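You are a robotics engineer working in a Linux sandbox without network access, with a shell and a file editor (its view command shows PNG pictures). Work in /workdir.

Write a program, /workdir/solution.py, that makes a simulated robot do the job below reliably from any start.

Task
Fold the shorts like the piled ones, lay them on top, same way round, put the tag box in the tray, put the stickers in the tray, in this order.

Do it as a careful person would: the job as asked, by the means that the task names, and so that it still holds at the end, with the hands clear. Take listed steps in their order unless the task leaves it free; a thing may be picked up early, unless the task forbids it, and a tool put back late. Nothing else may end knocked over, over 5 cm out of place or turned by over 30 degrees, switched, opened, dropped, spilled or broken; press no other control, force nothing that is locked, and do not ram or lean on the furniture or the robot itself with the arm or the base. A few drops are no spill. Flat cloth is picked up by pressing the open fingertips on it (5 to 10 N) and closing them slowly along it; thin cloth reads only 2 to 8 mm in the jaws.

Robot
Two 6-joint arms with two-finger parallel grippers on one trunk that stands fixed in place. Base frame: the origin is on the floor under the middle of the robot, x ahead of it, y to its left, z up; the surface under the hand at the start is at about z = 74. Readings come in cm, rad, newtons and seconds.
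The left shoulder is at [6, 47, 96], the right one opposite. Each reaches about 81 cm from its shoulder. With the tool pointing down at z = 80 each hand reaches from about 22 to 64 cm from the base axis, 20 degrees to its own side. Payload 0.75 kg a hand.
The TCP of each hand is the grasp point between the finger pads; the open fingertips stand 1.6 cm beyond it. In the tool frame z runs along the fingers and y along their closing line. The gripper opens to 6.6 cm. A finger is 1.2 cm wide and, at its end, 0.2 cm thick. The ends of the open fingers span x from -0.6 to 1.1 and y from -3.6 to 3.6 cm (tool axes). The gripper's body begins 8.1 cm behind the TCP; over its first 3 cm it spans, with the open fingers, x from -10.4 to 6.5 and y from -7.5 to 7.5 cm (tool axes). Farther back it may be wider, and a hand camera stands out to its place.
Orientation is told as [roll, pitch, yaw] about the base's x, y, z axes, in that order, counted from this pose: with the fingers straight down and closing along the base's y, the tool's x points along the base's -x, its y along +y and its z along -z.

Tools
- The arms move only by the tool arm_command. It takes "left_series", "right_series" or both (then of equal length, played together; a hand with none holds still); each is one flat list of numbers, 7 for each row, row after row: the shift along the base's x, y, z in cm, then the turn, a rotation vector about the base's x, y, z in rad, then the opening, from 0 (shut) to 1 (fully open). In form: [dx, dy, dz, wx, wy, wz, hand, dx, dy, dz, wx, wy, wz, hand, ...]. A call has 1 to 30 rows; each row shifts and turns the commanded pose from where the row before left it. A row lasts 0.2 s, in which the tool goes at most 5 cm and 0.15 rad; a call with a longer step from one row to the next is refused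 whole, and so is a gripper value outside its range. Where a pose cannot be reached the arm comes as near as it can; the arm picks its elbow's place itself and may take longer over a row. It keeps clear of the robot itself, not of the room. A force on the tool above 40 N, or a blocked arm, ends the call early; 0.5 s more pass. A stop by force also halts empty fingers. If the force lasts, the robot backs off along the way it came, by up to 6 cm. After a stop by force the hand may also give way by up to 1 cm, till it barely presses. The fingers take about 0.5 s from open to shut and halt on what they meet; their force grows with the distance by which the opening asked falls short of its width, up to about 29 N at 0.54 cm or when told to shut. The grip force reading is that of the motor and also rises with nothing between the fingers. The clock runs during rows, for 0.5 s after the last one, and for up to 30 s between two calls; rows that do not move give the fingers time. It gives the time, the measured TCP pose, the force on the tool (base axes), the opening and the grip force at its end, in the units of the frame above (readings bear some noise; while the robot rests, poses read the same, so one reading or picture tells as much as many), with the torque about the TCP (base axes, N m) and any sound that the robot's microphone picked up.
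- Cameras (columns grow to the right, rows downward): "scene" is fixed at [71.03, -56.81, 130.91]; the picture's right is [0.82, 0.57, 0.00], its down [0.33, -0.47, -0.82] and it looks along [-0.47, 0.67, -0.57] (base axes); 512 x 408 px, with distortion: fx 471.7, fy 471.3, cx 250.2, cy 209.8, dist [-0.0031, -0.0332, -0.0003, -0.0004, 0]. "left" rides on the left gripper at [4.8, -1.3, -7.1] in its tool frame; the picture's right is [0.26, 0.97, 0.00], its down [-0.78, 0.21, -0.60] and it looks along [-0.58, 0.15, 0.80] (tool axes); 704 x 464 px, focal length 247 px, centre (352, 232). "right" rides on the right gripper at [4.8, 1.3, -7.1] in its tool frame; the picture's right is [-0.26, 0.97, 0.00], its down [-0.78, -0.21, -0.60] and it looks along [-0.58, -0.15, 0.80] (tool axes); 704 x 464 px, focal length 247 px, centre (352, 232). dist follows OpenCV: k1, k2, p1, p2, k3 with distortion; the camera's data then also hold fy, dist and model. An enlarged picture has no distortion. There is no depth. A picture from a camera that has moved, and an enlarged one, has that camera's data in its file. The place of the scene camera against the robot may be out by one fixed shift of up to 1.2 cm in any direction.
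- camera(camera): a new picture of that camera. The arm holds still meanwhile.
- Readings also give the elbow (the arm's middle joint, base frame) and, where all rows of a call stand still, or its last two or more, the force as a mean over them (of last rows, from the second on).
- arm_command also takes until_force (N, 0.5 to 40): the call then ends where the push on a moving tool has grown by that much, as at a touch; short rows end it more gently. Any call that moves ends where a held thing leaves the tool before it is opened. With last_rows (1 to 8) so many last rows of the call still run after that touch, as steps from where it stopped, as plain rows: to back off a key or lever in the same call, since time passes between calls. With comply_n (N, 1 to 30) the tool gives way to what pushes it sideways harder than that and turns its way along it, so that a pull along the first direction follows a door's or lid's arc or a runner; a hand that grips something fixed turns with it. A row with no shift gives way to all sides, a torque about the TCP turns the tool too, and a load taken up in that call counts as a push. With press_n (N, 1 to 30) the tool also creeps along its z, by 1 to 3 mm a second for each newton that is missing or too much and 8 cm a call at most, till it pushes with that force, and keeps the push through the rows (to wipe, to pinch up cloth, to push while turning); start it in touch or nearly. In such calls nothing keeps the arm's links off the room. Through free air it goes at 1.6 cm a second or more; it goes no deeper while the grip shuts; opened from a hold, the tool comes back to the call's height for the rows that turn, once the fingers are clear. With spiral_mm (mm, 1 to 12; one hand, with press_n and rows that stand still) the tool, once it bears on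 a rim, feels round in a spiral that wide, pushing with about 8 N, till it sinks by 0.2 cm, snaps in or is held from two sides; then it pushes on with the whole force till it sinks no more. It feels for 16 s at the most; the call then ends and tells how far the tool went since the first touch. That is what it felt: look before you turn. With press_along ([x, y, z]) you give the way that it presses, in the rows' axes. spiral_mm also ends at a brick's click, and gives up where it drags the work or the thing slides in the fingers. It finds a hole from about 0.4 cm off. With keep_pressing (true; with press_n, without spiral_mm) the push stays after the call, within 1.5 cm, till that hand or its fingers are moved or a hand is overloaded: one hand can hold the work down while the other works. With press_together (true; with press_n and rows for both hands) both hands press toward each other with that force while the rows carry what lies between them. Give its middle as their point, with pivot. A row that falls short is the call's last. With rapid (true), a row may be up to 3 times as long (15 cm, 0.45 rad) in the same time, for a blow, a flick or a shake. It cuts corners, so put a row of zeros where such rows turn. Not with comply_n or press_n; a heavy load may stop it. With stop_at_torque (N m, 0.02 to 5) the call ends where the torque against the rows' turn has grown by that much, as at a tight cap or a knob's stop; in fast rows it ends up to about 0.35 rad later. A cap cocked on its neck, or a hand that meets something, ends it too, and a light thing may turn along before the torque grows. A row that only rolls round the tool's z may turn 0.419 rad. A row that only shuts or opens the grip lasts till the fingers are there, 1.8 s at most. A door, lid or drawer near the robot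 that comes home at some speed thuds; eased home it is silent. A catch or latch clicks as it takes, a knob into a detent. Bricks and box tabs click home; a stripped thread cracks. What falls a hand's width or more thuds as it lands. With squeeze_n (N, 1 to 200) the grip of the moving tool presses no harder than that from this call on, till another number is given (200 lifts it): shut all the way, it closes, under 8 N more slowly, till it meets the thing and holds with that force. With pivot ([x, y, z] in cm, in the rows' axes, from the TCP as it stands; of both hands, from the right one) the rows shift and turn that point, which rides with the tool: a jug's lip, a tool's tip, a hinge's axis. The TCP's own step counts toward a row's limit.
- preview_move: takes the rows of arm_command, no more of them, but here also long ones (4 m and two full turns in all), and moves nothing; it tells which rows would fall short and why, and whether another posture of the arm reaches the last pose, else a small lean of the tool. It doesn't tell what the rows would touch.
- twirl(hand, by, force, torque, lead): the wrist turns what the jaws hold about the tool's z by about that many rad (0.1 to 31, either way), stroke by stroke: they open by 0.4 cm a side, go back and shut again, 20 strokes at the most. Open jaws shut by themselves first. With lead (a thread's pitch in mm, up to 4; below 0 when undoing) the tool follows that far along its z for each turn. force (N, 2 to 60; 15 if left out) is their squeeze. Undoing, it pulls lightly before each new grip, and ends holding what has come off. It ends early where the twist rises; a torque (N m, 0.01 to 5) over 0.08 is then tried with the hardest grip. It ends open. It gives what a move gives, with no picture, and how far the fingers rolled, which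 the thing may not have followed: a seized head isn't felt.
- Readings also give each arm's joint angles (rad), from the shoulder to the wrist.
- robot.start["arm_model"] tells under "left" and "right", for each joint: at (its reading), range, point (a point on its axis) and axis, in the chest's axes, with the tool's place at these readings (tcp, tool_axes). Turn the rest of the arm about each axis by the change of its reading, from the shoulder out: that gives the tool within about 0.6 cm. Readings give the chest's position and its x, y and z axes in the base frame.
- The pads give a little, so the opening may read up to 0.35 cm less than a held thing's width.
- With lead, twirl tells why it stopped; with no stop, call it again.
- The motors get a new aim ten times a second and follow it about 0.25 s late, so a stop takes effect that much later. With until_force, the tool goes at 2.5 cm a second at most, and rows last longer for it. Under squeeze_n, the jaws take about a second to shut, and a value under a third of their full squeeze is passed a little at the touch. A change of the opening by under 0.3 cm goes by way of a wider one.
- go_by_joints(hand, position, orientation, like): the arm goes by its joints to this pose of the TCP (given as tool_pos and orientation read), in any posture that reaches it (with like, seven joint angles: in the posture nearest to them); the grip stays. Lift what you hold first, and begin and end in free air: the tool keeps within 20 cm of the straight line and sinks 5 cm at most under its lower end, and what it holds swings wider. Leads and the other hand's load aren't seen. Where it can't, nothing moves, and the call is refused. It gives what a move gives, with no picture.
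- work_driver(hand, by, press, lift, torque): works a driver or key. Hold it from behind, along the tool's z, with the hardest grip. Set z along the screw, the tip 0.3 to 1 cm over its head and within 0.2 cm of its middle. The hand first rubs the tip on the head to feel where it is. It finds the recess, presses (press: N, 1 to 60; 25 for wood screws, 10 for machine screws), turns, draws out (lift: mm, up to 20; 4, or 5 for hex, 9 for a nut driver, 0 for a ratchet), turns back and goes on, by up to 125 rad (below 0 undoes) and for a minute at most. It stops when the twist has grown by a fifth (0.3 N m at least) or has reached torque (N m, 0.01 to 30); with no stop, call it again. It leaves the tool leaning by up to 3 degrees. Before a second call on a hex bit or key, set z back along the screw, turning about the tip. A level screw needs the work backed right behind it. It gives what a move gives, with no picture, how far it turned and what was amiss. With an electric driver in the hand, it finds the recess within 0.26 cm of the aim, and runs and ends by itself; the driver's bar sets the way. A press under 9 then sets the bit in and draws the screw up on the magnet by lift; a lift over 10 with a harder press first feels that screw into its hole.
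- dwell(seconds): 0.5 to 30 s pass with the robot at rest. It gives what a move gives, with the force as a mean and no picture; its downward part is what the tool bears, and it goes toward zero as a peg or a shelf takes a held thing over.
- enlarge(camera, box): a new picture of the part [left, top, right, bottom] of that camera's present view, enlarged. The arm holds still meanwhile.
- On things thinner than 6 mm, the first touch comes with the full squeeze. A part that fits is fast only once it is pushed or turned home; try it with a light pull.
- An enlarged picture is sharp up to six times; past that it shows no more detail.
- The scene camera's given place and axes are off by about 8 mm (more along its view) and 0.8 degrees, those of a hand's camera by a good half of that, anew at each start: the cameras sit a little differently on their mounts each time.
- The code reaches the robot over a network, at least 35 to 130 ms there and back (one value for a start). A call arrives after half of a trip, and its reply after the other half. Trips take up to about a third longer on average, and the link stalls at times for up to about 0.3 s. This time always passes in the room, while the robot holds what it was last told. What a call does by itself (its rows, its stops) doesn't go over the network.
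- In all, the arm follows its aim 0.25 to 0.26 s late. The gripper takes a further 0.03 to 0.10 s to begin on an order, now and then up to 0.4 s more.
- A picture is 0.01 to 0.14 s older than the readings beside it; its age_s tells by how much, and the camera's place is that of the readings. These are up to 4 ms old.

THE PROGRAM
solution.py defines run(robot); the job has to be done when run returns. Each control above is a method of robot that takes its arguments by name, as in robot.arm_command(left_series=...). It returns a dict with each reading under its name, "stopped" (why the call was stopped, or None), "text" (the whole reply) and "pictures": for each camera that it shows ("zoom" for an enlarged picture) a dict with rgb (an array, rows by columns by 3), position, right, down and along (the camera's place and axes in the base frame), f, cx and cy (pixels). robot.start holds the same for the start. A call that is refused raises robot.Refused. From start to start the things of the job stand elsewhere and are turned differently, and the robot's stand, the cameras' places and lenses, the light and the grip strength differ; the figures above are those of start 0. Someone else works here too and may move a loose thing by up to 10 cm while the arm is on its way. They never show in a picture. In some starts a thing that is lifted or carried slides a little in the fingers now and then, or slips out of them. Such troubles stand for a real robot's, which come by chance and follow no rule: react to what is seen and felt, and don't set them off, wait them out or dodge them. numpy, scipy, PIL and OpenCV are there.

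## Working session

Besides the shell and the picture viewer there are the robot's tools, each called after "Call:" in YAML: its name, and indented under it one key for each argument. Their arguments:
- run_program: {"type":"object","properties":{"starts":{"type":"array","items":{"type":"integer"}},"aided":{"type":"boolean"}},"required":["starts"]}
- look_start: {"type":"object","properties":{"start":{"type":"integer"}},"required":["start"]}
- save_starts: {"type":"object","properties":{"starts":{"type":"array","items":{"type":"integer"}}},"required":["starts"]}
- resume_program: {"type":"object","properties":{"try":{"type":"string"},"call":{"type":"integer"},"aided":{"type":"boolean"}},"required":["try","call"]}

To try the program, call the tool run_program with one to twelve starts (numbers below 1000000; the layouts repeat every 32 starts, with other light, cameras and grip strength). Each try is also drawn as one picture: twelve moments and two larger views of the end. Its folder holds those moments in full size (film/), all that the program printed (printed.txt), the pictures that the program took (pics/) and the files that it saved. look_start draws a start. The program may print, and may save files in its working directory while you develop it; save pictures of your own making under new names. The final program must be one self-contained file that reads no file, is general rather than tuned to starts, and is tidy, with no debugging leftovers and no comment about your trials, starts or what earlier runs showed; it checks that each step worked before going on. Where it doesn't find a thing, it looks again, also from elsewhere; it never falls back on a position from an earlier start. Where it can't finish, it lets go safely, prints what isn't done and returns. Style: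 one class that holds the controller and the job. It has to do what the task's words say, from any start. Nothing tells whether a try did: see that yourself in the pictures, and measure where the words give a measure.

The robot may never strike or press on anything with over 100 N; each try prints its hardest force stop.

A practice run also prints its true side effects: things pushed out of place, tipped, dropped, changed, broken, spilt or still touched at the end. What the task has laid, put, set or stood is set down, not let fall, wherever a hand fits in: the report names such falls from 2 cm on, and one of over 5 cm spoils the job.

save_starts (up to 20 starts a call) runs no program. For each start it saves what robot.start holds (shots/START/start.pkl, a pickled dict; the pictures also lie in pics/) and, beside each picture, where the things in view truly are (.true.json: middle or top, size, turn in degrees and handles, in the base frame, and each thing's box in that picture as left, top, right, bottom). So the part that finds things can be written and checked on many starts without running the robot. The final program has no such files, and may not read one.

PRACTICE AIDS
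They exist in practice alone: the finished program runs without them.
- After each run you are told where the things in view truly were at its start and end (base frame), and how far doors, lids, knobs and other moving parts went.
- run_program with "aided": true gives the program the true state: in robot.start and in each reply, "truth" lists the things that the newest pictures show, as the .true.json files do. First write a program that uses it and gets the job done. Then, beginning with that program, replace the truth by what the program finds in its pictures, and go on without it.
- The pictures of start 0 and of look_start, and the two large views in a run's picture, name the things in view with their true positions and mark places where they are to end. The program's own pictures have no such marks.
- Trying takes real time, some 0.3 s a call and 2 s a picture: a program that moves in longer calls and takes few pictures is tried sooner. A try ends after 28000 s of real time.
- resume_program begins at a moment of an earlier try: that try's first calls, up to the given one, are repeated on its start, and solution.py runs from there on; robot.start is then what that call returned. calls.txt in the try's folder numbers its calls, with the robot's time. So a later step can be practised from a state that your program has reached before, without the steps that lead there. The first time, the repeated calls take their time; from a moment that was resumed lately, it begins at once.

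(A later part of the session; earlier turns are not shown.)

```bash
cd /workdir && cat src/a_core.py
```

```text
"""Fold the shorts like the piled ones, stack them, then put the tag box and stickers in the tray.

Lengths are in cm and angles in degrees unless noted. Hand poses are those of the fingertips.
"""
import cv2
import numpy as np
from scipy import ndimage, optimize
from scipy.spatial import cKDTree
from scipy.spatial.transform import Rotation

HANDS = ("left", "right")
UP = np.array([0.0, 0.0, 1.0])
TIP = 1.6                       # fingertips beyond the TCP
FULL_WIDTH = 6.6                # jaws wide open
ROW_LIMITS = (4.9, 0.147)       # longest shift and turn (rad) of a row
NEAREST = 27.0                  # least x at which a low hand is clear of the robot's bench
FARTHEST = 95.0                 # greatest x at which cloth is slid sideways
HIDDEN, BARE, CLOTH, TRAY = range(4)  # pixel labels
CELL = 0.25                     # side of a cell of the top view
MAP_X = np.arange(0, 110, CELL)
MAP_Y = np.arange(-125, 75, CELL)
# Spread of an arm's unknown errors: six joint zeros, its base's place, its camera's turn and place.
ERROR_SPREAD = np.r_[np.radians([0.8, 0.6, 0.6, 3, 1.5, 3]), [0.5] * 3, np.radians([0.4] * 3), [0.15] * 3]
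SIZES = {"tag box": (7.0, 4.5, 2.8), "stickers": (5.4, 5.4, 2.6)}
TRAY_RIM, TRAY_FLOOR = 4.0, 0.4


def attitude(yaw=0.0, lean=0.0, bank=0.0):
    """Fingers down, closing across the direction `yaw` and leaning toward it; `bank` raises the left one."""
    return Rotation.from_euler("ZXY", [yaw, bank, -lean], degrees=True)


def pointing(turn):
    return turn.apply(-UP)


def heading(yaw):
    return np.array([np.cos(np.radians(yaw)), np.sin(np.radians(yaw))])


def bearing(vector):
    return float(np.degrees(np.arctan2(vector[1], vector[0])))


def wrap(angle, period=360):
    return (angle + period / 2) % period - period / 2


def place(pose, points):
    """Table coordinates of points given in the plane frame pose = (x, y, yaw)."""
    return np.asarray(points, float) @ np.array([heading(pose[2]), heading(pose[2] + 90)]) + pose[:2]


def relative(pose, points):
    """The inverse of place."""
    return (np.asarray(points, float) - pose[:2]) @ np.array([heading(pose[2]), heading(pose[2] + 90)]).T


def farthest(points, direction):
    return points[np.argmax(points @ direction)]


def centroid(outline):
    moments = cv2.moments(outline.astype(np.float32))
    return np.array([moments["m10"], moments["m01"]]) / moments["m00"]


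def normals(outline, span=3):
    """Outward normals of a counter-clockwise outline."""
    along = np.roll(outline, -span, 0) - np.roll(outline, span, 0)
    return along[:, ::-1] * [1, -1] / (np.linalg.norm(along, axis=1, keepdims=True) + 1e-9)


class FoldingJob:
    """The controller of both arms, the vision and the steps of the job."""

    def __init__(self, robot):
        self.robot = robot
        self.reply = robot.start
        self.table = 74.0
        self.errors = {hand: np.zeros(len(ERROR_SPREAD)) for hand in HANDS}
        self.shoulder, self.aim, self.goal, self.opening = {}, {}, {}, {}
        for hand in HANDS:
            model = robot.start["arm_model"][hand]
            joints = np.array([model["point"][i] for i in (1, 3, 5)] + [model["tcp"]])
            self.shoulder[hand] = joints[0] + robot.start["chest position"]
            self.upper_arm, self.forearm, self.wrist_length = np.linalg.norm(np.diff(joints, axis=0), axis=1)
            self.opening[hand] = min(1.0, robot.start[hand + "_gripper_width"] / FULL_WIDTH)
            self.take_up(hand)

    # ------------------------------------------------------------------ kinematics

    def posture(self, hand, tcp, turn):
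        """The places of the elbow and the wrist for a pose of the TCP."""
        wrist = tcp - self.wrist_length * pointing(turn)
        span = wrist - self.shoulder[hand]
        length = np.linalg.norm(span)
        cosine = (self.upper_arm ** 2 + length ** 2 - self.forearm ** 2) / (2 * self.upper_arm * length)
        rise = np.arcsin(span[2] / length) + np.arccos(min(cosine, 1.0))
        upper = np.r_[heading(bearing(span)) * np.cos(rise), np.sin(rise)]
        return self.shoulder[hand] + self.upper_arm * upper, wrist

    def reaches(self, hand, tip, turn):
        """Whether the pose leaves the shoulder, elbow and wrist joints some room."""
        high = tip[2] > self.table + 30
        tcp, turn = self.corrected(hand, tip - TIP * pointing(turn), turn, -1)
        elbow, wrist = self.posture(hand, tcp, turn)
        return (np.linalg.norm(wrist - self.shoulder[hand]) < self.upper_arm + self.forearm - (2.5 if high else 0.8)
                and elbow[2] - self.shoulder[hand][2] > self.upper_arm * np.sin(0.21)
                and (wrist - elbow) @ pointing(turn) > self.forearm * np.cos(2.1))

    def outward(self, hand, point):
        return bearing(np.asarray(point[:2]) - self.shoulder[hand][:2])

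    def distance(self, hand, point):
        return np.linalg.norm(np.asarray(point[:2]) - self.shoulder[hand][:2])

    def tilts(self, hand, point):
        """Ever larger turns that lean the fingers away from the shoulder."""
        axis = np.r_[heading(self.outward(hand, point) - 90), 0]
        return (Rotation.from_rotvec(np.radians(lean) * axis) for lean in range(75))

    def leaned(self, hand, tip, turn):
        """The attitude, leaned as far as reaching the place needs."""
        for tilt in self.tilts(hand, tip):
            if self.reaches(hand, tip, tilt * turn):
                return tilt * turn
        raise RuntimeError(f"the {hand} hand cannot reach {np.round(tip)}")

    def level_pose(self, hand, tip, yaw, least=0, bank=0):
        """The yaw nearest to a given one, and the least lean, to press on a place with both fingertips."""
        outward = self.outward(hand, tip)
        sign = 1 if abs(wrap(yaw - outward)) < 90 else -1
        for turned in yaw + np.linspace(0, wrap(outward - yaw, 180), 16):
            for lean in range(least, 48):
                if self.reaches(hand, tip - 0.8 * UP, attitude(turned, sign * lean, bank)):
                    return turned, sign * lean
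        raise RuntimeError(f"the {hand} hand cannot press at {np.round(tip)}")

    def can_press(self, hand, xy):
        yaw = self.outward(hand, xy)
        return any(self.reaches(hand, np.r_[xy, self.table], attitude(yaw, lean)) for lean in range(45))

    def spot(self, hand, xy, height, yaw, least=0):
        tip = np.r_[xy, self.table + height]
        return tip, attitude(*self.level_pose(hand, tip, yaw, least))

    def sensitivity(self, hand, tcp, turn, point, camera=False):
        """How each of the arm's errors turns (rows 0-2) and shifts (rows 3-5) a point of the hand."""
        elbow, wrist = self.posture(hand, tcp, turn)
        shoulder, fingers = self.shoulder[hand], pointing(turn)
        across = np.r_[heading(bearing(wrist - shoulder) + 90), 0]
        forearm = (wrist - elbow) / np.linalg.norm(wrist - elbow)
        bend = np.cross(forearm, fingers)
        axes = np.array([UP, across, across, forearm, bend / np.linalg.norm(bend), fingers])
        matrix = np.zeros((6, len(ERROR_SPREAD)))
        matrix[:3, :6] = axes.T
        matrix[3:, :6] = np.cross(axes, point - np.array([shoulder, shoulder, elbow, wrist, wrist, wrist])).T
        matrix[3:, 6:9] = np.eye(3)
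        if camera:
            matrix[:3, 9:12] = matrix[3:, 12:] = turn.as_matrix()
        return matrix

    def corrected(self, hand, tcp, turn, sign=1):
        """The true pose for a pose as the arm reads it; with sign -1 the other way round."""
        error = sign * self.sensitivity(hand, tcp, turn, tcp) @ self.errors[hand]
        return tcp + error[3:], Rotation.from_rotvec(error[:3]) * turn

    def reading(self, hand):
        return (np.array(self.reply[hand + "_tool_pos"], float),
                Rotation.from_euler("xyz", self.reply[hand + "_orientation"]))

    def pose(self, hand):
        tcp, turn = self.corrected(hand, *self.reading(hand))
        return tcp + TIP * pointing(turn), turn

    def width(self, hand):
        return self.reply[hand + "_gripper_width"]

    # ------------------------------------------------------------------ motion

    def take_up(self, hand):
        """Go on from where the hand has got to."""
        self.aim[hand] = self.reading(hand)
        self.goal[hand] = self.pose(hand)

    def rows(self, hand, waypoints, step=4.0, opening=None):
        """Rows (tip, attitude, opening) from the present goal through waypoints (tip, attitude)."""
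        track = []
        for (start, start_turn), (end, end_turn) in zip([self.goal[hand], *waypoints], waypoints):
            swing = (end_turn * start_turn.inv()).as_rotvec()
            count = int(max(np.linalg.norm(end - start) / step, np.linalg.norm(swing) / 0.12)) + 1
            for part in np.arange(1, count + 1) / count:
                tip = start + (end - start) * part
                track.append((tip, self.leaned(hand, tip, Rotation.from_rotvec(swing * part) * start_turn),
                              self.opening[hand] if opening is None else opening))
        return track

    def step_to(self, hand, tip, turn):
        """The pose to command for a true pose, and the shift and turn from the present command."""
        aim = self.corrected(hand, tip - TIP * pointing(turn), turn, -1)
        return aim, np.r_[aim[0] - self.aim[hand][0], (aim[1] * self.aim[hand][1].inv()).as_rotvec()]

    def play(self, tracks, **options):
        """Send the rows of one or both hands; False if they did not all run."""
        series = {hand + "_series": [] for hand in tracks}
        total = 0
        for index in range(max(len(track) for track in tracks.values())):
            steps = {}
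            for hand, track in tracks.items():
                tip, turn, self.opening[hand] = track[min(index, len(track) - 1)]
                self.goal[hand] = tip, turn
                self.aim[hand], steps[hand] = self.step_to(hand, tip, turn)
            parts = int(np.max(np.linalg.norm(np.reshape([*steps.values()], (-1, 2, 3)), axis=2) / ROW_LIMITS)) + 1
            total += parts
            for hand, step in steps.items():
                series[hand + "_series"] += np.r_[step / parts, self.opening[hand]].tolist() * parts
        for first in range(0, total, 30):
            self.reply = self.robot.arm_command(
                **{name: numbers[7 * first:7 * (first + 30)] for name, numbers in series.items()}, **options)
            if self.reply["stopped"] or "out of reach" in self.reply["text"]:
                for hand in tracks:
                    self.take_up(hand)
                return False
        if "press_n" in options:
            for hand in tracks:
                self.aim[hand][0][2] = self.reading(hand)[0][2]
                self.goal[hand] = np.r_[self.goal[hand][0][:2], self.pose(hand)[0][2]], self.goal[hand][1]
        return True

    def possible(self, hand, tip, turn):
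        """Whether the robot would take up the pose, its own body considered."""
        row = np.r_[self.step_to(hand, tip, self.leaned(hand, tip, turn))[1], self.opening[hand]].tolist()
        return "fall short" not in self.robot.preview_move(**{hand + "_series": row})["text"]

    def move(self, hand, *waypoints, step=4.0, opening=None, **options):
        return self.play({hand: self.rows(hand, waypoints, step, opening)}, **options)

    def hold(self, hands, count, opening=None, **options):
        """Rows that stand still, to press or to work the fingers."""
        return self.play({hand: [(*self.goal[hand], self.opening[hand] if opening is None else opening)] * count
                          for hand in hands}, **options)

    def settle(self, *hands):
        """Steer out what the soft joints have fallen short by."""
        for _ in range(3):
            off = []
            for hand in hands:
                (tip, turn), (goal_tip, goal_turn) = self.pose(hand), self.goal[hand]
                shift = np.clip(tip - goal_tip, -2, 2)
                swing = np.clip((turn * goal_turn.inv()).as_rotvec(), -0.07, 0.07)
                if np.linalg.norm(shift) > 0.35 or np.linalg.norm(swing) > 0.03:
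                    aim, aim_turn = self.aim[hand]
                    self.aim[hand] = aim + 0.8 * shift, Rotation.from_rotvec(0.6 * swing) * aim_turn
                    off.append(hand)
            if not off:
                return
            self.hold(off, 1)

    def change_posture(self, hand, tip, turn):
        """Go to a pose in free air by the joints, into the arm's first posture."""
        tcp, turn = self.step_to(hand, tip, self.leaned(hand, tip, turn))[0]
        self.reply = self.robot.go_by_joints(hand=hand, position=tcp.tolist(),
                                             orientation=turn.as_euler("xyz").tolist(),
                                             like=list(self.robot.start[hand + "_joint angles"]))
        self.take_up(hand)

    def travel(self, hand, tip, turn, opening=None):
        """Go through free air, passing well above everything on the table."""
        start, start_turn = self.goal[hand]
        clear = self.table + 13
        above = np.r_[tip[:2], max(tip[2], clear)], turn
        waypoints = [(np.r_[start[:2], clear], start_turn)] if start[2] < clear else []
        if tip[2] < clear:
            waypoints.append(above)
        if not self.move(hand, *waypoints, (tip, turn), opening=opening):
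            if "from this posture" in self.reply["text"] and self.goal[hand][0][2] > clear - 2:
                self.change_posture(hand, *above)
            self.move(hand, above, (tip, turn), opening=opening)

    def press(self, hands, force):
        """Press the fingertips down until they sink no more."""
        for count in (10, 5, 5, 5, 5, 5):
            before = [self.pose(hand)[0][2] for hand in hands]
            self.hold(hands, count, press_n=force, press_along=[0, 0, -1])
            if all(z - self.pose(hand)[0][2] < 0.1 for hand, z in zip(hands, before)):
                return

    def touch_down(self, spots, opening, force):
        """Set the open fingertips of each hand on its spot (tip, attitude) and press."""
        for hand, (tip, turn) in spots.items():
            self.travel(hand, tip + 2 * UP, turn, opening)
        self.settle(*spots)
        self.press(list(spots), force)

    def gripping(self, *hands):
        return all(self.opening[hand] == 0 and self.width(hand) > 0.1 for hand in hands)

    def gather(self, hands, force):
        """Shut the pressing fingers slowly; after a stop, go on at the same place."""
        places = {hand: self.goal[hand] for hand in hands}
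        for _ in range(3):
            closing = {hand: [(*self.goal[hand], self.opening[hand] * part) for part in (0.75, 0.5, 0.25, 0, 0)]
                       for hand in hands}
            if self.play(closing, press_n=force, press_along=[0, 0, -1]):
                break
            for hand, (tip, turn) in places.items():
                self.goal[hand] = np.r_[tip[:2], self.goal[hand][0][2]], turn
                self.opening[hand] = np.clip(self.width(hand) / FULL_WIDTH, 0, 1)
            self.press(hands, force)
        self.hold(hands, 2, opening=0)

    def pinch(self, spots, opening, force):
        """Gather the cloth under each hand between its fingers; a hand that misses tries again."""
        for extra in (0, 1, 2):
            self.touch_down(spots, min(1, opening + 0.15 * extra), force + extra)
            self.gather(list(spots), force + extra)
            spots = {hand: spot for hand, spot in spots.items() if not self.gripping(hand)}
            if not spots:
                return
            self.let_go(spots)
        raise RuntimeError("the fingers got no hold of the cloth")

    def let_go(self, hands, opening=0.6, back=3.0):
        """Open, draw back along the fingers and rise."""
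        self.hold(hands, 2, opening=opening)
        tracks = {}
        for hand in hands:
            tip, turn = self.goal[hand]
            free = tip - back * pointing(turn)
            tracks[hand] = self.rows(hand, [(free, turn), (free + 7 * UP, turn)], step=2)
        self.play(tracks)
```

```bash
cd /workdir && cat src/b_vision.py src/c_survey.py
```

```text
    # ------------------------------------------------------------------ vision

    def snap(self, hand, picture=None):
        """A picture of a hand's camera, with its pixels labelled and its pose's sensitivity."""
        view = dict(picture or self.robot.camera(camera=hand)["pictures"][hand], hand=hand)
        view["sensitivity"] = self.sensitivity(hand, *self.reading(hand), np.array(view["position"]), camera=True)
        view.update(tool=self.reading(hand), open=self.width(hand) > FULL_WIDTH - 0.15)
        view["smooth"] = cv2.GaussianBlur(view["rgb"].astype(np.float32), (0, 0), 0.8)
        red, green, blue = view["smooth"].transpose(2, 0, 1)
        cloth = (red - green > 0.15 * (red + green + 40)) & (green - blue < 0.5 * (red - green))
        bright = green > 0.5 * np.percentile(green, 97)
        yellow = green - blue > 0.18 * (green + blue + 60)
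        view["labels"] = np.select([cloth, yellow, bright], [CLOTH, TRAY, BARE], HIDDEN).astype(np.uint8)
        return view

    def look(self, hand, xy, distance, yaw=0):
        """Two views with the fingers pointing at a place: the open ones show what the shut ones hide."""
        for tilt in self.tilts(hand, xy):
            tip, turn = np.r_[xy, self.table] + tilt.apply(distance * UP), tilt * attitude(yaw)
            if self.reaches(hand, tip, turn):
                break
        else:
            tip, turn = np.r_[xy, self.table + distance], attitude(yaw)
        self.travel(hand, tip, turn, opening=0)
        views = [self.snap(hand)]
        self.hold([hand], 1, opening=1)
        return views + [self.snap(hand)]

    def watch(self, centre):
        """Views that together show a garment around a place."""
        side = 1 if self.outward("right", centre) > 0 else -1
        return self.look("right", centre + [2, -10 * side], 34, 75 * side) + self.look("right", centre + [-12, 2], 40)

    def camera_pose(self, view):
        """The true place of a view's camera and its axes (right, down, along)."""
        error = view["sensitivity"] @ self.errors[view["hand"]]
        axes = Rotation.from_rotvec(error[:3]).apply([view["right"], view["down"], view["along"]])
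        return view["position"] + error[3:], axes

    def project(self, view, points):
        eye, axes = self.camera_pose(view)
        seen = (points - eye) @ axes.T
        return view["f"] * seen[..., :2] / np.maximum(seen[..., 2:], 1e-3) + [view["cx"] - 0.5, view["cy"] - 0.5]

    def unproject(self, view, pixels, height):
        """Where the rays through pixels meet the plane at a height above the table."""
        eye, axes = self.camera_pose(view)
        rays = (np.asarray(pixels) + 0.5 - [view["cx"], view["cy"]]) / view["f"] @ axes[:2] + axes[2]
        return eye + rays * (self.table + height - eye[2]) / np.minimum(rays[..., 2:], -0.05)

    def top_view(self, views, height, kind=CLOTH):
        """The cells at a height that show this kind of surface in some view and another in none."""
        cells = np.stack(np.broadcast_arrays(MAP_X[None], MAP_Y[:, None], self.table + height), -1)
        labels = np.array([cv2.remap(view["labels"], np.clip(self.project(view, cells), -9, 9999).astype(np.float32),
                                     None, cv2.INTER_NEAREST) for view in views])
        mask = (labels == kind).any(0) & np.isin(labels, (kind, HIDDEN)).all(0)
        return cv2.morphologyEx(mask.astype(np.uint8), cv2.MORPH_OPEN, np.ones((3, 3), np.uint8))

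    @staticmethod
    def outlines(mask):
        """Counter-clockwise outlines of the larger patches of a top view, the largest first."""
        contours = cv2.findContours(mask, cv2.RETR_EXTERNAL, cv2.CHAIN_APPROX_NONE)[0]
        found = []
        for contour in sorted(contours, key=cv2.contourArea, reverse=True):
            if cv2.contourArea(contour) * CELL ** 2 > 150:
                line = ndimage.gaussian_filter1d(contour[::-1, 0] * CELL + [MAP_X[0], MAP_Y[0]], 1, axis=0, mode="wrap")
                found.append(line + CELL / 2 * normals(line))
        return found

    def cloth_near(self, views, height, point):
        found = self.outlines(self.top_view(views, height))
        if not found:
            raise RuntimeError("the shorts are not in sight")
        return min(found, key=lambda line: np.linalg.norm(line.mean(0) - point))

    @staticmethod
    def cloth_edges(view):
        """Pixels where cloth borders on the bare table, each with a pixel just outside it."""
        found = [np.zeros((0, 2, 2))]
        bare = (view["labels"] == BARE).astype(np.uint8)
        for contour in cv2.findContours((view["labels"] == CLOTH).astype(np.uint8), cv2.RETR_EXTERNAL,
                                        cv2.CHAIN_APPROX_NONE)[0]:
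            if len(contour) > 150:
                line = ndimage.gaussian_filter1d(contour[::-1, 0].astype(float), 1.2, axis=0, mode="wrap")
                out = normals(line)
                keep = ndimage.map_coordinates(bare, (line + 4 * out).T[::-1], order=0) > 0
                found.append(np.stack([line + 0.5 * out, line + 0.5 * out + out[:, ::-1] * [-1, 1]], 1)[keep])
        return np.concatenate(found)

    def find_mount(self, hand, views):
        """Find how far a camera sits off its given place from where it sees the fingertips' corners."""
        views = [view for view in views if view["hand"] == hand and view["open"]]
        dark = np.all([view["labels"] == HIDDEN for view in views], 0)
        fingers = np.argwhere(ndimage.binary_opening(dark, iterations=2))[:, ::-1]
        view = views[-1]
        tcp, turn = view["tool"]
        tips = tcp + turn.apply([[-0.85, side * FULL_WIDTH / 2, -TIP] for side in (-1, 1)])
        seen = []
        for tip, other in (tips, tips[::-1]):
            pixel = self.project(view, tip)
            inward = bearing(self.project(view, other) - pixel)
            side = bearing(self.project(view, tip - turn.apply([1, 0, 0])) - pixel)
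            near = fingers[np.linalg.norm(fingers - pixel, axis=1) < 45]
            seen.append(farthest(near, heading(side + 45 * np.sign(wrap(inward - side)))) if len(near) else pixel)

        def misses(shift):
            self.errors[hand][-3:] = shift
            return np.r_[(self.project(view, tips) - seen).ravel(), 2 * shift]

        self.errors[hand][-3:] = optimize.least_squares(misses, np.zeros(3)).x

    def calibrate(self, views):
        """Find the arms' errors that make the edges of the flat cloth agree between all views."""
        size = len(ERROR_SPREAD)
        edges = [(view, pixels) for view in views for pixels in [self.cloth_edges(view)] if len(pixels) > 50]
        prior = np.tile(ERROR_SPREAD, 2) ** -2.0
        assumed = np.concatenate([self.errors[hand] for hand in HANDS])
        for gate in np.geomspace(8, 0.4, 24):
            clouds = []
            for view, pixels in edges:
                eye = self.camera_pose(view)[0]
                point, ahead = self.unproject(view, pixels, 0.5).transpose(1, 0, 2)
                along = (ahead - point)[:, :2]
                out = along[:, ::-1] * [1, -1] / np.linalg.norm(along, axis=1, keepdims=True)
                ray = point - eye
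                pull = np.c_[out, -(out * ray[:, :2]).sum(1) / ray[:, 2]]
                slope = np.zeros((len(point), 2 * size))
                first = HANDS.index(view["hand"]) * size
                slope[:, first:first + size] = np.c_[np.cross(ray, pull), pull] @ view["sensitivity"]
                near = np.linalg.norm(ray, axis=1) < -2.2 * ray[:, 2]
                clouds.append((np.c_[point[:, :2], 2 * gate * out][near], out[near], slope[near]))
            misses, slopes = [], []
            for i, (keys, out, slope) in enumerate(clouds):
                tree = cKDTree(keys)
                for other_keys, _, other_slope in clouds[:i]:
                    gap, index = tree.query(other_keys[::2], distance_upper_bound=gate + 0.2)
                    hit, index = np.isfinite(gap), index[np.isfinite(gap)]
                    misses.append(((other_keys[::2][hit] - keys[index])[:, :2] * out[index]).sum(1))
                    slopes.append(other_slope[::2][hit] - slope[index])
            misses, slopes = np.concatenate(misses), np.concatenate(slopes)
            weights = 1 / (misses ** 2 + (gate / 3) ** 2) / 300
            errors = np.concatenate([self.errors[hand] for hand in HANDS])
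            errors -= np.linalg.solve(slopes.T * weights @ slopes + np.diag(prior),
                                      slopes.T @ (weights * misses) + prior * (errors - assumed))
            self.errors = dict(zip(HANDS, errors.reshape(2, -1)))
        for hand in HANDS:
            tcp, turn = self.corrected(hand, *self.aim[hand])
            self.goal[hand] = tcp + TIP * pointing(turn), turn

    @staticmethod
    def register(shape, outline, pose):
        """The plane pose near a first guess that lays a shape's outline on a seen outline."""
        pose, tree, out = np.array(pose, float), cKDTree(shape), normals(shape)
        for scale in np.geomspace(6, 0.7, 20):
            points = relative(pose, outline)
            index = tree.query(points)[1]
            misses = ((points - shape[index]) * out[index]).sum(1)
            slopes = np.c_[out[index], points[:, 0] * out[index, 1] - points[:, 1] * out[index, 0]]
            weights = 1 / np.hypot(misses, scale)
            change = np.linalg.lstsq(slopes * weights[:, None], misses * weights, rcond=None)[0]
            pose = np.r_[place(pose, change[:2]), pose[2] + np.degrees(change[2])]
        return pose, misses

    # ------------------------------------------------------------------ survey

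    def park(self, hand):
        side = 1 if hand == "left" else -1
        self.travel(hand, np.array([32, 40 * side, self.table + 36]), attitude())

    def survey(self):
        """Calibrate both arms on the flat shorts, then measure the shorts and the pile."""
        views = [self.snap(hand, self.robot.start["pictures"][hand]) for hand in HANDS]
        self.park("left")
        for y in (-25, -55, 0):
            views += self.look("right", (30, y), 44)
            found = self.outlines(self.top_view(views[-2:], 0.5))
            if found:
                break
        else:
            raise RuntimeError("no shorts were found")
        corner = np.array([found[0][:, 0].min(), (found[0][:, 1].min() + found[0][:, 1].max()) / 2])
        stations = {"right": ((12, 12, 22, 0), (30, 0, 22, 0), (24, 0, 36, -80), (24, -20, 36, 70), (8, -24, 44, 0)),
                    "left": ((4, 30, 40, 0), (20, 26, 32, -85), (8, 26, 20, -30))}
        seen = {hand: [view for ahead, aside, height, yaw in places
                       for view in self.look(hand, corner + [ahead, aside], height, yaw)]
                for hand, places in stations.items()}
        self.park("left")
        for hand in HANDS:
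            self.find_mount(hand, views + seen[hand])
        self.calibrate(views + seen["right"] + seen["left"])
        self.measure_shorts(self.cloth_near(views[2:] + seen["right"], 0.5, found[0].mean(0)))
        self.measure_pile(seen["right"][-2:])

    def measure_shorts(self, outline):
        """Their frame starts between the hems and runs along the middle seam to the waist."""
        hull = cv2.convexHull(outline.astype(np.float32))
        depth = np.array([cv2.pointPolygonTest(hull, tuple(point), True) for point in outline])
        outline, depth = np.roll(outline, -depth.argmax(), 0), np.roll(depth, -depth.argmax())
        pose = np.r_[outline[0], bearing(outline[0] - outline[depth > 0.3 * depth[0]].mean(0))]
        pose = (pose + self.register((relative(pose, outline) * [1, -1])[::-1], outline, pose)[0]) / 2
        pose[:2] = place(pose, [np.percentile(relative(pose, outline)[:, 0], 8), 0])
        self.lie, self.shape = pose, relative(pose, outline)
        self.first_lie = pose.copy()
        self.length = np.percentile(self.shape[:, 0], 94)
        self.hem_width = np.ptp(self.shape[:, 1]) / 2
        self.waist_width = np.ptp(self.shape[self.shape[:, 0] > self.length - 2, 1]) / 2
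        side = self.shape[:np.argmax((self.shape[:, 1] > 0) & (self.shape[:, 0] > self.length - 3))]
        self.half_shape = np.vstack([side, np.linspace(side[-1], side[0], 100)[1:-1]])

    def measure_pile(self, overview):
        """Its outline by sight, its height by a light touch."""
        middle = place(self.lie, self.shape.mean(0))
        found = [line for line in self.outlines(self.top_view(overview, 2))
                 if np.linalg.norm(line.mean(0) - middle) > 25]
        centre = found[0].mean(0) if found else middle + [0, -1.5 * self.hem_width]
        views = overview + self.watch(centre)
        centre = self.cloth_near(views, 2, centre).mean(0)
        if np.linalg.norm(centre - middle) < 25:
            raise RuntimeError("the pile was not found")
        self.touch_down({"right": self.spot("right", centre, 5, self.outward("right", centre))}, 1, 3)
        self.pile_height = self.pose("right")[0][2] - self.table
        self.let_go(["right"], 1)
        outline = self.cloth_near(views, self.pile_height - 0.5, centre)
        self.pile, self.pile_size = self.boxed(outline)
        self.pile_shape = relative(self.pile, outline)

    @staticmethod
    def boxed(outline):
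        """The pose and size of the rectangle round an outline, squared to its near, left and far sides."""
        yaw = wrap(cv2.minAreaRect(outline.astype(np.float32))[2], 90)
        facing = wrap(np.degrees(np.arctan2(*normals(outline, 6).T[::-1])) - yaw)
        square = (np.abs(wrap(facing, 90)) < 15) & (np.abs(facing + 90) > 45)
        yaw += wrap(facing[square], 90).sum() / (square.sum() + 1)
        own = relative(np.array([0, 0, yaw]), outline)
        return np.r_[place(np.array([0, 0, yaw]), (own.min(0) + own.max(0)) / 2), yaw], np.ptp(own, axis=0)
```

```bash
cd /workdir && cat src/d_fold.py src/f_tray.py src/z_end.py
```

```text
    # ------------------------------------------------------------------ folding

    def observe(self, point, height):
        """Look at a point of the shorts' frame for their outline, where it lies free on the table."""
        centre = place(self.lie, point)
        outline = self.cloth_near(self.watch(centre), height, centre)
        free = (np.abs(relative(self.pile, outline)) > self.pile_size / 2 + 2.5).any(1)
        if self.lie[0] < self.first_lie[0] - 1:
            free &= outline[:, 0] > self.first_lie[0] + 2
        if free.sum() < 100:
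            raise RuntimeError("the shorts are not in sight")
        return outline[free]

    def shove(self, way, turn, force):
        """Take the pressing right hand, and the cloth under it, a given way over the table.

        On a long way the soft arm stretches under its own push, so the hand aims that much nearer.
        """
        wanted = self.pose("right")[0][:2] + way
        for _ in range(3):
            lacking = wanted - self.pose("right")[0][:2]
            if np.linalg.norm(lacking) < 0.3:
                return
            stretch = 0.16 * max(force - 4, 0) if np.linalg.norm(lacking) > 15 else 0
            tip = self.goal["right"][0] + np.r_[lacking - stretch * heading(self.outward("right", wanted)), 0]
            self.move("right", (tip, turn), step=1.5, press_n=force, press_along=[0, 0, -1])

    def slide(self, target, point, height, force=4, lead=0.0):
        """Press on a point of the shorts' frame and draw them whole to a pose, turning `lead` beyond it."""
        ends = [np.r_[place(frame, point), self.table + height] for frame in (self.lie, target)]
        outward = self.outward("right", max(ends, key=lambda tip: self.distance("right", tip)))
        yaws = outward + np.array([-0.5, 0.5]) * wrap(target[2] + lead - self.lie[2])
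        lean = max(self.level_pose("right", tip, yaw)[1] for tip, yaw in zip(ends, yaws))
        self.touch_down({"right": (ends[0], attitude(yaws[0], lean))}, 1, force)
        self.shove((ends[1] - ends[0])[:2], attitude(yaws[1], lean), force)
        self.let_go(["right"], 1, back=0)
        self.lie = target

    def turn_over(self, corner, yaw, end, crease, arc):
        """Pinch a corner, carry it over a crease of that direction and lay it down; False if it slipped."""
        start = np.r_[corner, self.table + 0.5]
        yaw, lean = self.level_pose("right", start, yaw)
        self.pinch({"right": (start, attitude(yaw, lean))}, 0.65, 6)
        start, turn = self.goal["right"]
        end, end_turn = self.spot("right", end, 2, 2 * crease - yaw)
        swing = (end_turn * turn.inv()).as_rotvec()
        way = [(start + (end - start) * (1 - np.cos(angle)) / 2 + np.array(arc) * np.sin(angle),
                Rotation.from_rotvec(swing * angle / np.pi) * turn) for angle in np.linspace(0, np.pi, 21)[1:]]
        self.move("right", *way, step=3)
        self.settle("right")
        return self.gripping("right")

    def stroke(self, way, rise=0.0):
        """Half open the right hand and lay the pinched cloth flat with the trailing finger."""
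        self.hold(["right"], 2, opening=0.5)
        tip, turn = self.goal["right"]
        self.move("right", (tip + np.r_[way, rise], turn), step=1)

    def bring_waist_near(self, corner):
        """Slide the flat shorts toward the robot till the right hand reaches that corner."""
        target = self.lie.copy()
        while self.distance("right", place(target, corner)) > 70.5:
            target[0] -= 0.5
        if target[0] < self.lie[0] - 0.6:
            self.slide(target, [0.56 * self.length, 0], 0.4)
        self.lie = self.register(self.shape, self.observe([0.6 * self.length, 0], 0.5), self.lie)[0]

    def find_right_half(self):
        """Follow the shorts by their lower half; gives the outline in their frame."""
        outline = self.observe([0.55 * self.length, -5], 0.5)
        own = relative(self.lie, outline)
        lower = (own[:, 1] < -8) & ((own[:, 0] < self.length - 8) | (own[:, 1] > 5 - self.waist_width))
        self.lie = self.register(self.shape, outline[lower], self.lie)[0]
        return relative(self.lie, outline)

    def fold_waist(self):
        """Lay the left end of the waistband on the right one."""
        corner = [self.length - 2.5, self.waist_width - 1.2]
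        for _ in range(3):
            self.bring_waist_near(corner)
            end = place(self.lie, [self.length - 0.5, 1.9 - self.waist_width])
            self.turn_over(place(self.lie, corner), self.lie[2] + 25, end, self.lie[2], (-2, 0, 14))
            self.let_go(["right"])
            own = self.find_right_half()
            self.loose_corner = farthest(own, [0, 1])
            if own[own[:, 0] > self.length - 4, 1].max() < 5:
                return
        raise RuntimeError("the waistband did not stay folded")

    def make_room_for_leg(self):
        """Draw the hem back onto the table and away from the pile, keeping the loose corner in reach."""
        for lacking in np.linspace(0, 1, 9):
            target = np.r_[max(self.first_lie[0] + 2 - 4 * lacking, NEAREST), self.first_lie[1] + 5 - 2.5 * lacking, 0]
            if self.distance("right", place(target, self.loose_corner)) < 72:
                break
        self.slide(target, [0.6 * self.length, -7], 1)
        self.loose_corner = farthest(self.find_right_half(), [0, 1])

    def find_half(self):
        """Follow the shorts once folded lengthwise; gives how far their outline sticks out."""
        outline = self.observe(centroid(self.half_shape), 1.2)
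        self.lie, misses = self.register(self.half_shape, outline, self.lie)
        return misses.max()

    def fold_leg(self):
        """Lay the left leg on the right one."""
        self.make_room_for_leg()
        end_edge = bearing([self.length, self.hem_width - self.waist_width])
        for _ in range(3):
            edge = bearing([self.length, -self.waist_width] - self.loose_corner)
            corner = place(self.lie, place(np.r_[self.loose_corner, edge], [0.8, -1.2]))
            if self.turn_over(corner, 15, place(self.lie, [1.2, -self.hem_width - 1.2]),
                              self.lie[2] + (edge + end_edge) / 2, (0, 0, 14)):
                self.stroke(2.8 * heading(self.lie[2] - 120))
            self.let_go(["right"], 0.5)
            if self.find_half() < 4:
                return
            self.loose_corner = farthest(self.find_right_half(), [0, 1])
            if self.loose_corner[1] < 8:
                break
        raise RuntimeError("the legs do not lie on each other")

    def tuck_points(self):
        """Where the hands take the cross fold, which leaves the top as long as the pile."""
        line = self.length - self.pile_size[0] + 0.35 - 0.05 * np.clip(self.lie[1], -10, 5)
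        edge = self.half_shape[np.abs(self.half_shape[:, 0] - line) < 1, 1].min()
        return [line, -5], [line, edge + 5]

    def bring_between_hands(self):
        """Slide the half-folded shorts to where both hands reach the cross fold."""
        target = np.r_[self.first_lie[0] + 2, min(self.first_lie[1] + self.hem_width - 2, 5), 0]
        while self.distance("left", place(target, self.tuck_points()[0])) > 69:
            target[0] -= 0.5
        for _ in range(3):
            self.slide(target, centroid(self.half_shape) + [1.2, 0], 1)
            self.find_half()
            if max(map(self.distance, HANDS, place(self.lie, self.tuck_points()))) < 71.5:
                return
        raise RuntimeError("the shorts did not come within reach of both hands")

    def carry_fold(self, spots, *way):
        """Take both hands from their spots through steps (ahead, up); False if one lost the cloth."""
        shifts = [np.r_[ahead * heading(self.lie[2]), up] for ahead, up in way]
        self.play({hand: [(tip + shift, self.leaned(hand, tip + shift, turn), 0) for shift in shifts]
                   for hand, (tip, turn) in spots.items()})
        return self.gripping(*HANDS)

    def tuck_legs(self):
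        """Lift the shorts by the cross fold till the legs hang, then lay the top down over them."""
        for _ in range(3):
            self.bring_between_hands()
            spots = {hand: self.spot(hand, place(self.lie, point), 1, self.lie[2] + yaw, 20)
                     for hand, point, yaw in zip(HANDS, self.tuck_points(), (-90, 90))}
            self.pinch(spots, 1, 8)
            end = max(self.first_lie[0], NEAREST) + 1 - spots["left"][0][0]
            top = end + 29
            while top > end + 22 and self.distance("left", spots["left"][0] + [top, 0, 0]) > 74:
                top -= 0.5
            way = np.vstack([np.linspace((0, 0), (top, 25), 18)[1:], np.linspace((top, 25), (top - 3, 18.5), 5)[1:],
                             np.linspace((top - 3, 18.5), (end, 1.5), 19)[1:]])
            if self.carry_fold(spots, *way[:4]):
                break
            self.carry_fold(spots, *way[2::-1])
            self.let_go(HANDS, 0.7)
            self.park("left")
            self.find_half()
        else:
            raise RuntimeError("the cross fold slipped from the fingers")
        if not self.carry_fold(spots, *way[4:]):
            self.carry_fold(spots, way[-1])
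        self.let_go(HANDS, 0.7)
        self.park("left")
        middle = (spots["left"][0] + spots["right"][0])[:2] / 2
        self.lie = np.r_[middle + (end + self.pile_size[0] / 2) * heading(self.lie[2]), self.lie[2]]
        self.measure_packet()

    def measure_packet(self):
        """The folded shorts' frame is the one in which the pile's outline fits theirs."""
        outline = self.observe([0, 0], 1.5)
        self.lie = self.register(self.pile_shape, outline, self.boxed(outline)[0])[0]
        self.packet_shape = relative(self.lie, outline)
        if np.abs(np.ptp(self.packet_shape, axis=0) - self.pile_size).max() > 6:
            raise RuntimeError("the shorts did not fold to the size of the piled ones")

    def balance_point(self):
        """The point of the packet at which a pull does not turn it."""
        return centroid(self.packet_shape) + [-0.5, 0.6]

    def shift_packet(self, target):
        """Slide the packet to a pose, pressing as near to its middle as the hand reaches."""
        middle = self.balance_point()
        reach = 71.5 - np.clip(0.2 * (abs(target[2] - self.lie[2]) - 4), 0, 2)
        lever = max(0, *(self.distance("right", place(pose, middle)) - reach for pose in (self.lie, target)))
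        lag = 0.08 * lever ** 2 * np.clip(relative(self.lie, target[:2])[1] / 30, -1, 1)
        point = middle - lever * heading(self.outward("right", target) - target[2])
        self.slide(target, point, 1.2, min(6 + lever, 12), lag)
        self.lie = self.register(self.packet_shape, self.observe([0, 0], 1.5), target)[0]

    def spread_points(self):
        """A place on the waistband beyond the legs, and one on the legs beside the top."""
        return place(self.lie, [self.packet_shape.max(0) - [4.4, 3.2],
                                farthest(self.packet_shape, [0.5, -1]) + [-3.5, 3.5]])

    def spread_packet(self, by):
        """Hold the waistband down and slide the legs away from it, so that the cross fold turns."""
        points = self.spread_points()
        for hand, point in zip(HANDS, points):
            self.touch_down({hand: self.spot(hand, point, 1, self.outward(hand, point))}, 0.3, 4)
        self.shove(by * heading(bearing(points[1] - points[0])), self.goal["right"][1], 4)
        self.let_go(HANDS, 0.3, back=0)
        self.park("left")
        self.measure_packet()

    def square_packet(self):
        """Draw legs that lie turned inward out again, till the packet is as wide as half the shorts."""
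        near_left = [max(self.first_lie[0], NEAREST - 2) - 1.5, min(self.first_lie[1] + self.hem_width - 0.5, 5)]
        for _ in range(3):
            lacking = self.hem_width - np.ptp(self.packet_shape[:, 1])
            if lacking < 0.3:
                return
            if all(map(self.can_press, HANDS, self.spread_points())):
                self.spread_packet(min(lacking + 0.7, 3))
            else:
                self.shift_packet(np.r_[near_left + self.pile_size * [0.5, -0.5], 0])

    # ------------------------------------------------------------------ the tray

    @staticmethod
    def top_face(name, yaw, cell):
        """A picture of a thing's white top face: the box's rectangle or the roll's ring."""
        length, width, _ = SIZES[name]
        steps = np.arange(-round(4.5 / cell), round(4.5 / cell) + 1) * cell
        own = np.abs(relative(np.array([0, 0, yaw]), np.stack(np.meshgrid(steps, steps), -1)))
        if name == "tag box":
            inside = ([length / 2, width / 2] - own).min(-1)
        else:
            radius = np.linalg.norm(own, axis=-1)
            inside = np.minimum(width / 2 - radius, radius - 0.235 * width)
        return np.clip(0.5 + inside / (2 * cell), 0, 1).astype(np.float32)

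    @staticmethod
    def edge_field(picture):
        """The strength of a picture's edges and their direction, whichever side is the brighter."""
        slopes = np.gradient(picture)
        angle = 2 * np.arctan2(*slopes)
        return np.hypot(*slopes), np.array([np.cos(angle), np.sin(angle)])

    def spot_thing(self, view, name, around, reach, base=0.0):
        """The plane pose at which a thing's top face fits the view's edges best, and the fit (0 to 1)."""
        cell = CELL / 2
        steps = np.arange(-reach - 5, reach + 5, cell)
        cells = np.stack(np.broadcast_arrays(around[0] + steps[None], around[1] + steps[:, None],
                                             self.table + base + SIZES[name][2]), -1)
        pixels = np.clip(self.project(view, cells), -9, 9999).astype(np.float32)
        white = cv2.remap(view["smooth"].min(2), pixels, None, cv2.INTER_LINEAR, borderMode=cv2.BORDER_REPLICATE)
        pale = (view["labels"] <= BARE) & (view["smooth"].min(2) > 0.3 * white.max())
        pale = cv2.remap(pale.astype(np.float32), pixels, None, cv2.INTER_NEAREST)
        ink = cv2.morphologyEx(white, cv2.MORPH_BLACKHAT, np.ones((13, 13), np.uint8))
        ink = np.clip(ink / 10 - 0.5, 0, 1) * cv2.erode(cv2.dilate(pale, np.ones((7, 7))), np.ones((15, 15)))
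        strength, seen = self.edge_field(cv2.GaussianBlur(white, (0, 0), 1))
        seen *= strength / (strength + 1.5)
        within = np.linalg.norm(cells[..., :2] - around[:2], axis=-1) < reach
        best = (None, -1.0)
        for yaw in range(0, 180, 4 if name == "tag box" else 180):
            face = self.top_face(name, yaw, cell)
            strength, wanted = self.edge_field(face)
            fit = sum(cv2.filter2D(seen[i], -1, wanted[i] * strength / strength.sum()) for i in (0, 1))
            fit *= within * cv2.filter2D(pale, -1, face / face.sum())
            if name == "tag box":
                label = cv2.erode(face, np.ones((11, 11)))
                fit *= np.minimum(cv2.filter2D(ink, -1, label / label.sum()) / 0.08, 1)
            if fit.max() > best[1]:
                best = np.r_[cells.reshape(-1, 3)[fit.argmax(), :2], yaw], fit.max()
        return best

    def find_tray(self):
        """Find the tray from afar, then measure its rim from two sides."""
        beside = place(self.first_lie, [12, self.hem_width + 12])
        for shift in ((0, 0), (0, 18), (15, 0), (0, -18)):
            views = self.look("left", beside + shift, 28)
            found = [line for line in self.outlines(self.top_view(views, TRAY_RIM, TRAY))
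                     if self.boxed(line)[1].max() < 25]
            if found:
                centre = found[0].mean(0)
                views += self.look("left", centre + [3, 4], 20, -70)
                for line in self.outlines(self.top_view(views, TRAY_RIM, TRAY)):
                    if np.linalg.norm(line.mean(0) - centre) < 3:
                        self.tray, self.tray_size = self.boxed(line)
                        return
        raise RuntimeError("the tray was not found")

    def base_at(self, point):
        """The height of what a thing stands on at a place."""
        return TRAY_FLOOR if (np.abs(relative(self.tray, point[:2])) < self.tray_size / 2).all() else 0.0

    def find_thing(self, name):
        best = (None, 0.0)
        for ahead, aside, height, yaw in ((-17, 4, 30, 0), (-10, 20, 24, -60), (-17, -6, 20, 0), (-17, 14, 20, 0),
                                          (0, 12, 26, 0), (-3, -8, 26, -30)):
            for view in self.look("left", self.tray[:2] + [ahead, aside], height, yaw):
                best = max(best, self.spot_thing(view, name, self.tray[:2] + [-8, 2], 30), key=lambda found: found[1])
            if best[1] > 0.7:
                break
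        if best[1] < 0.5:
            raise RuntimeError(f"the {name} was not found")
        return best[0]

    def grip_yaw(self, name, pose, others):
        """Across the box; round the roll, where the fingers have the most room."""
        if name == "tag box":
            return wrap(pose[2] + 20, 180) - 20

        def room(yaw):
            fingers = place(np.r_[pose[:2], yaw], [[0, -4], [0, 4]])
            gaps = [np.linalg.norm(np.maximum(np.abs(relative(other, fingers)) - np.array(size[:2]) / 2, 0), axis=1)
                    for other, size in others]
            return min(np.min(gaps), 3) - abs(yaw) / 200

        return max(range(-90, 90, 10), key=room)

    def pick(self, name):
        """Centre the open fingers over the thing by sight, then grip it; False if that failed."""
        pose = self.find_thing(name)
        _, width, height = SIZES[name]
        base = self.base_at(pose)
        yaw = self.grip_yaw(name, pose, [(self.tray, self.tray_size)])
        self.travel("left", np.r_[pose[:2], self.table + 8], attitude(yaw), opening=1)
        for _ in range(3):
            seen, fit = self.spot_thing(self.snap("left"), name, pose, 4, base)
            if fit < 0.45:
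                return False
            moved, pose = np.linalg.norm(seen[:2] - pose[:2]), seen
            if name == "tag box":
                yaw += wrap(pose[2] - yaw, 180)
            if moved < 1:
                break
            self.move("left", (np.r_[pose[:2], self.table + 8], attitude(yaw)))
        grip = np.r_[pose[:2], self.table + base + 0.9]
        for tilt in (0, 5, 10, 15):
            turn = attitude(0, -tilt) * attitude(yaw)
            if self.possible("left", grip - 0.3 * UP, turn):
                break
        for tip in (grip + (height + 0.2) * UP, grip):
            self.move("left", (tip, turn), step=1.2)
            self.settle("left")
        self.hold(["left"], 7, opening=0, squeeze_n=20)
        return self.holds(name)

    def holds(self, name):
        return abs(self.width("left") - SIZES[name][1]) < 0.6

    def set_in_tray(self, name):
        """Carry the held thing just over the rim and stand it on the tray's floor; False if it slipped."""
        aside, yaw = (-2.7, 0) if name == "tag box" else (3.7, -90)
        start, turn = self.goal["left"]
        end, end_turn = place(self.tray, [0, aside]), attitude(self.tray[2] + yaw)
        level = self.table + TRAY_RIM + 2.7
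        for tip, attitude_there in ((np.r_[start[:2], level], turn), (np.r_[end, level], end_turn),
                                    (np.r_[end, self.table + 2.4], end_turn)):
            arrived = self.move("left", (tip, attitude_there), step=2)
            if not (arrived and self.holds(name)):
                return False
            self.settle("left")
        self.press(["left"], 2)
        return self.holds(name)

    def put_in_tray(self, name):
        for _ in range(4):
            self.find_tray()
            done = self.pick(name) and self.set_in_tray(name)
            spot = self.pose("left")[0]
            self.let_go(["left"], min(1, (SIZES[name][1] + 1.1) / FULL_WIDTH))
            if done:
                pose, fit = self.spot_thing(self.snap("left"), name, spot, 3, TRAY_FLOOR)
                if fit > 0.5 and self.base_at(pose):
                    return
        raise RuntimeError(f"the {name} could not be put in the tray")

    # ------------------------------------------------------------------ the job

    def fold(self):
        self.survey()
        self.fold_waist()
        self.fold_leg()
        self.tuck_legs()
        self.square_packet()

    def stack(self):
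        self.bring_behind_pile()
        self.lay_on_pile()
        self.park("right")

    def withdraw(self):
        """Set down whatever is still held and take both hands away."""
        holding = [hand for hand in HANDS if self.gripping(hand)]
        if holding:
            self.press(holding, 3)
            self.let_go(holding, 1)
        for hand in HANDS:
            self.park(hand)

    def run(self):
        steps = [("fold the shorts", self.fold), ("lay them on the pile", self.stack),
                 ("put the tag box in the tray", lambda: self.put_in_tray("tag box")),
                 ("put the stickers in the tray", lambda: self.put_in_tray("stickers"))]
        try:
            while steps:
                steps[0][1]()
                steps.pop(0)
        except (RuntimeError, self.robot.Refused) as trouble:
            print(f"Stopped: {trouble}. Not done: {', '.join(name for name, _ in steps)}.")
        self.withdraw()


def run(robot):
    FoldingJob(robot).run()
```

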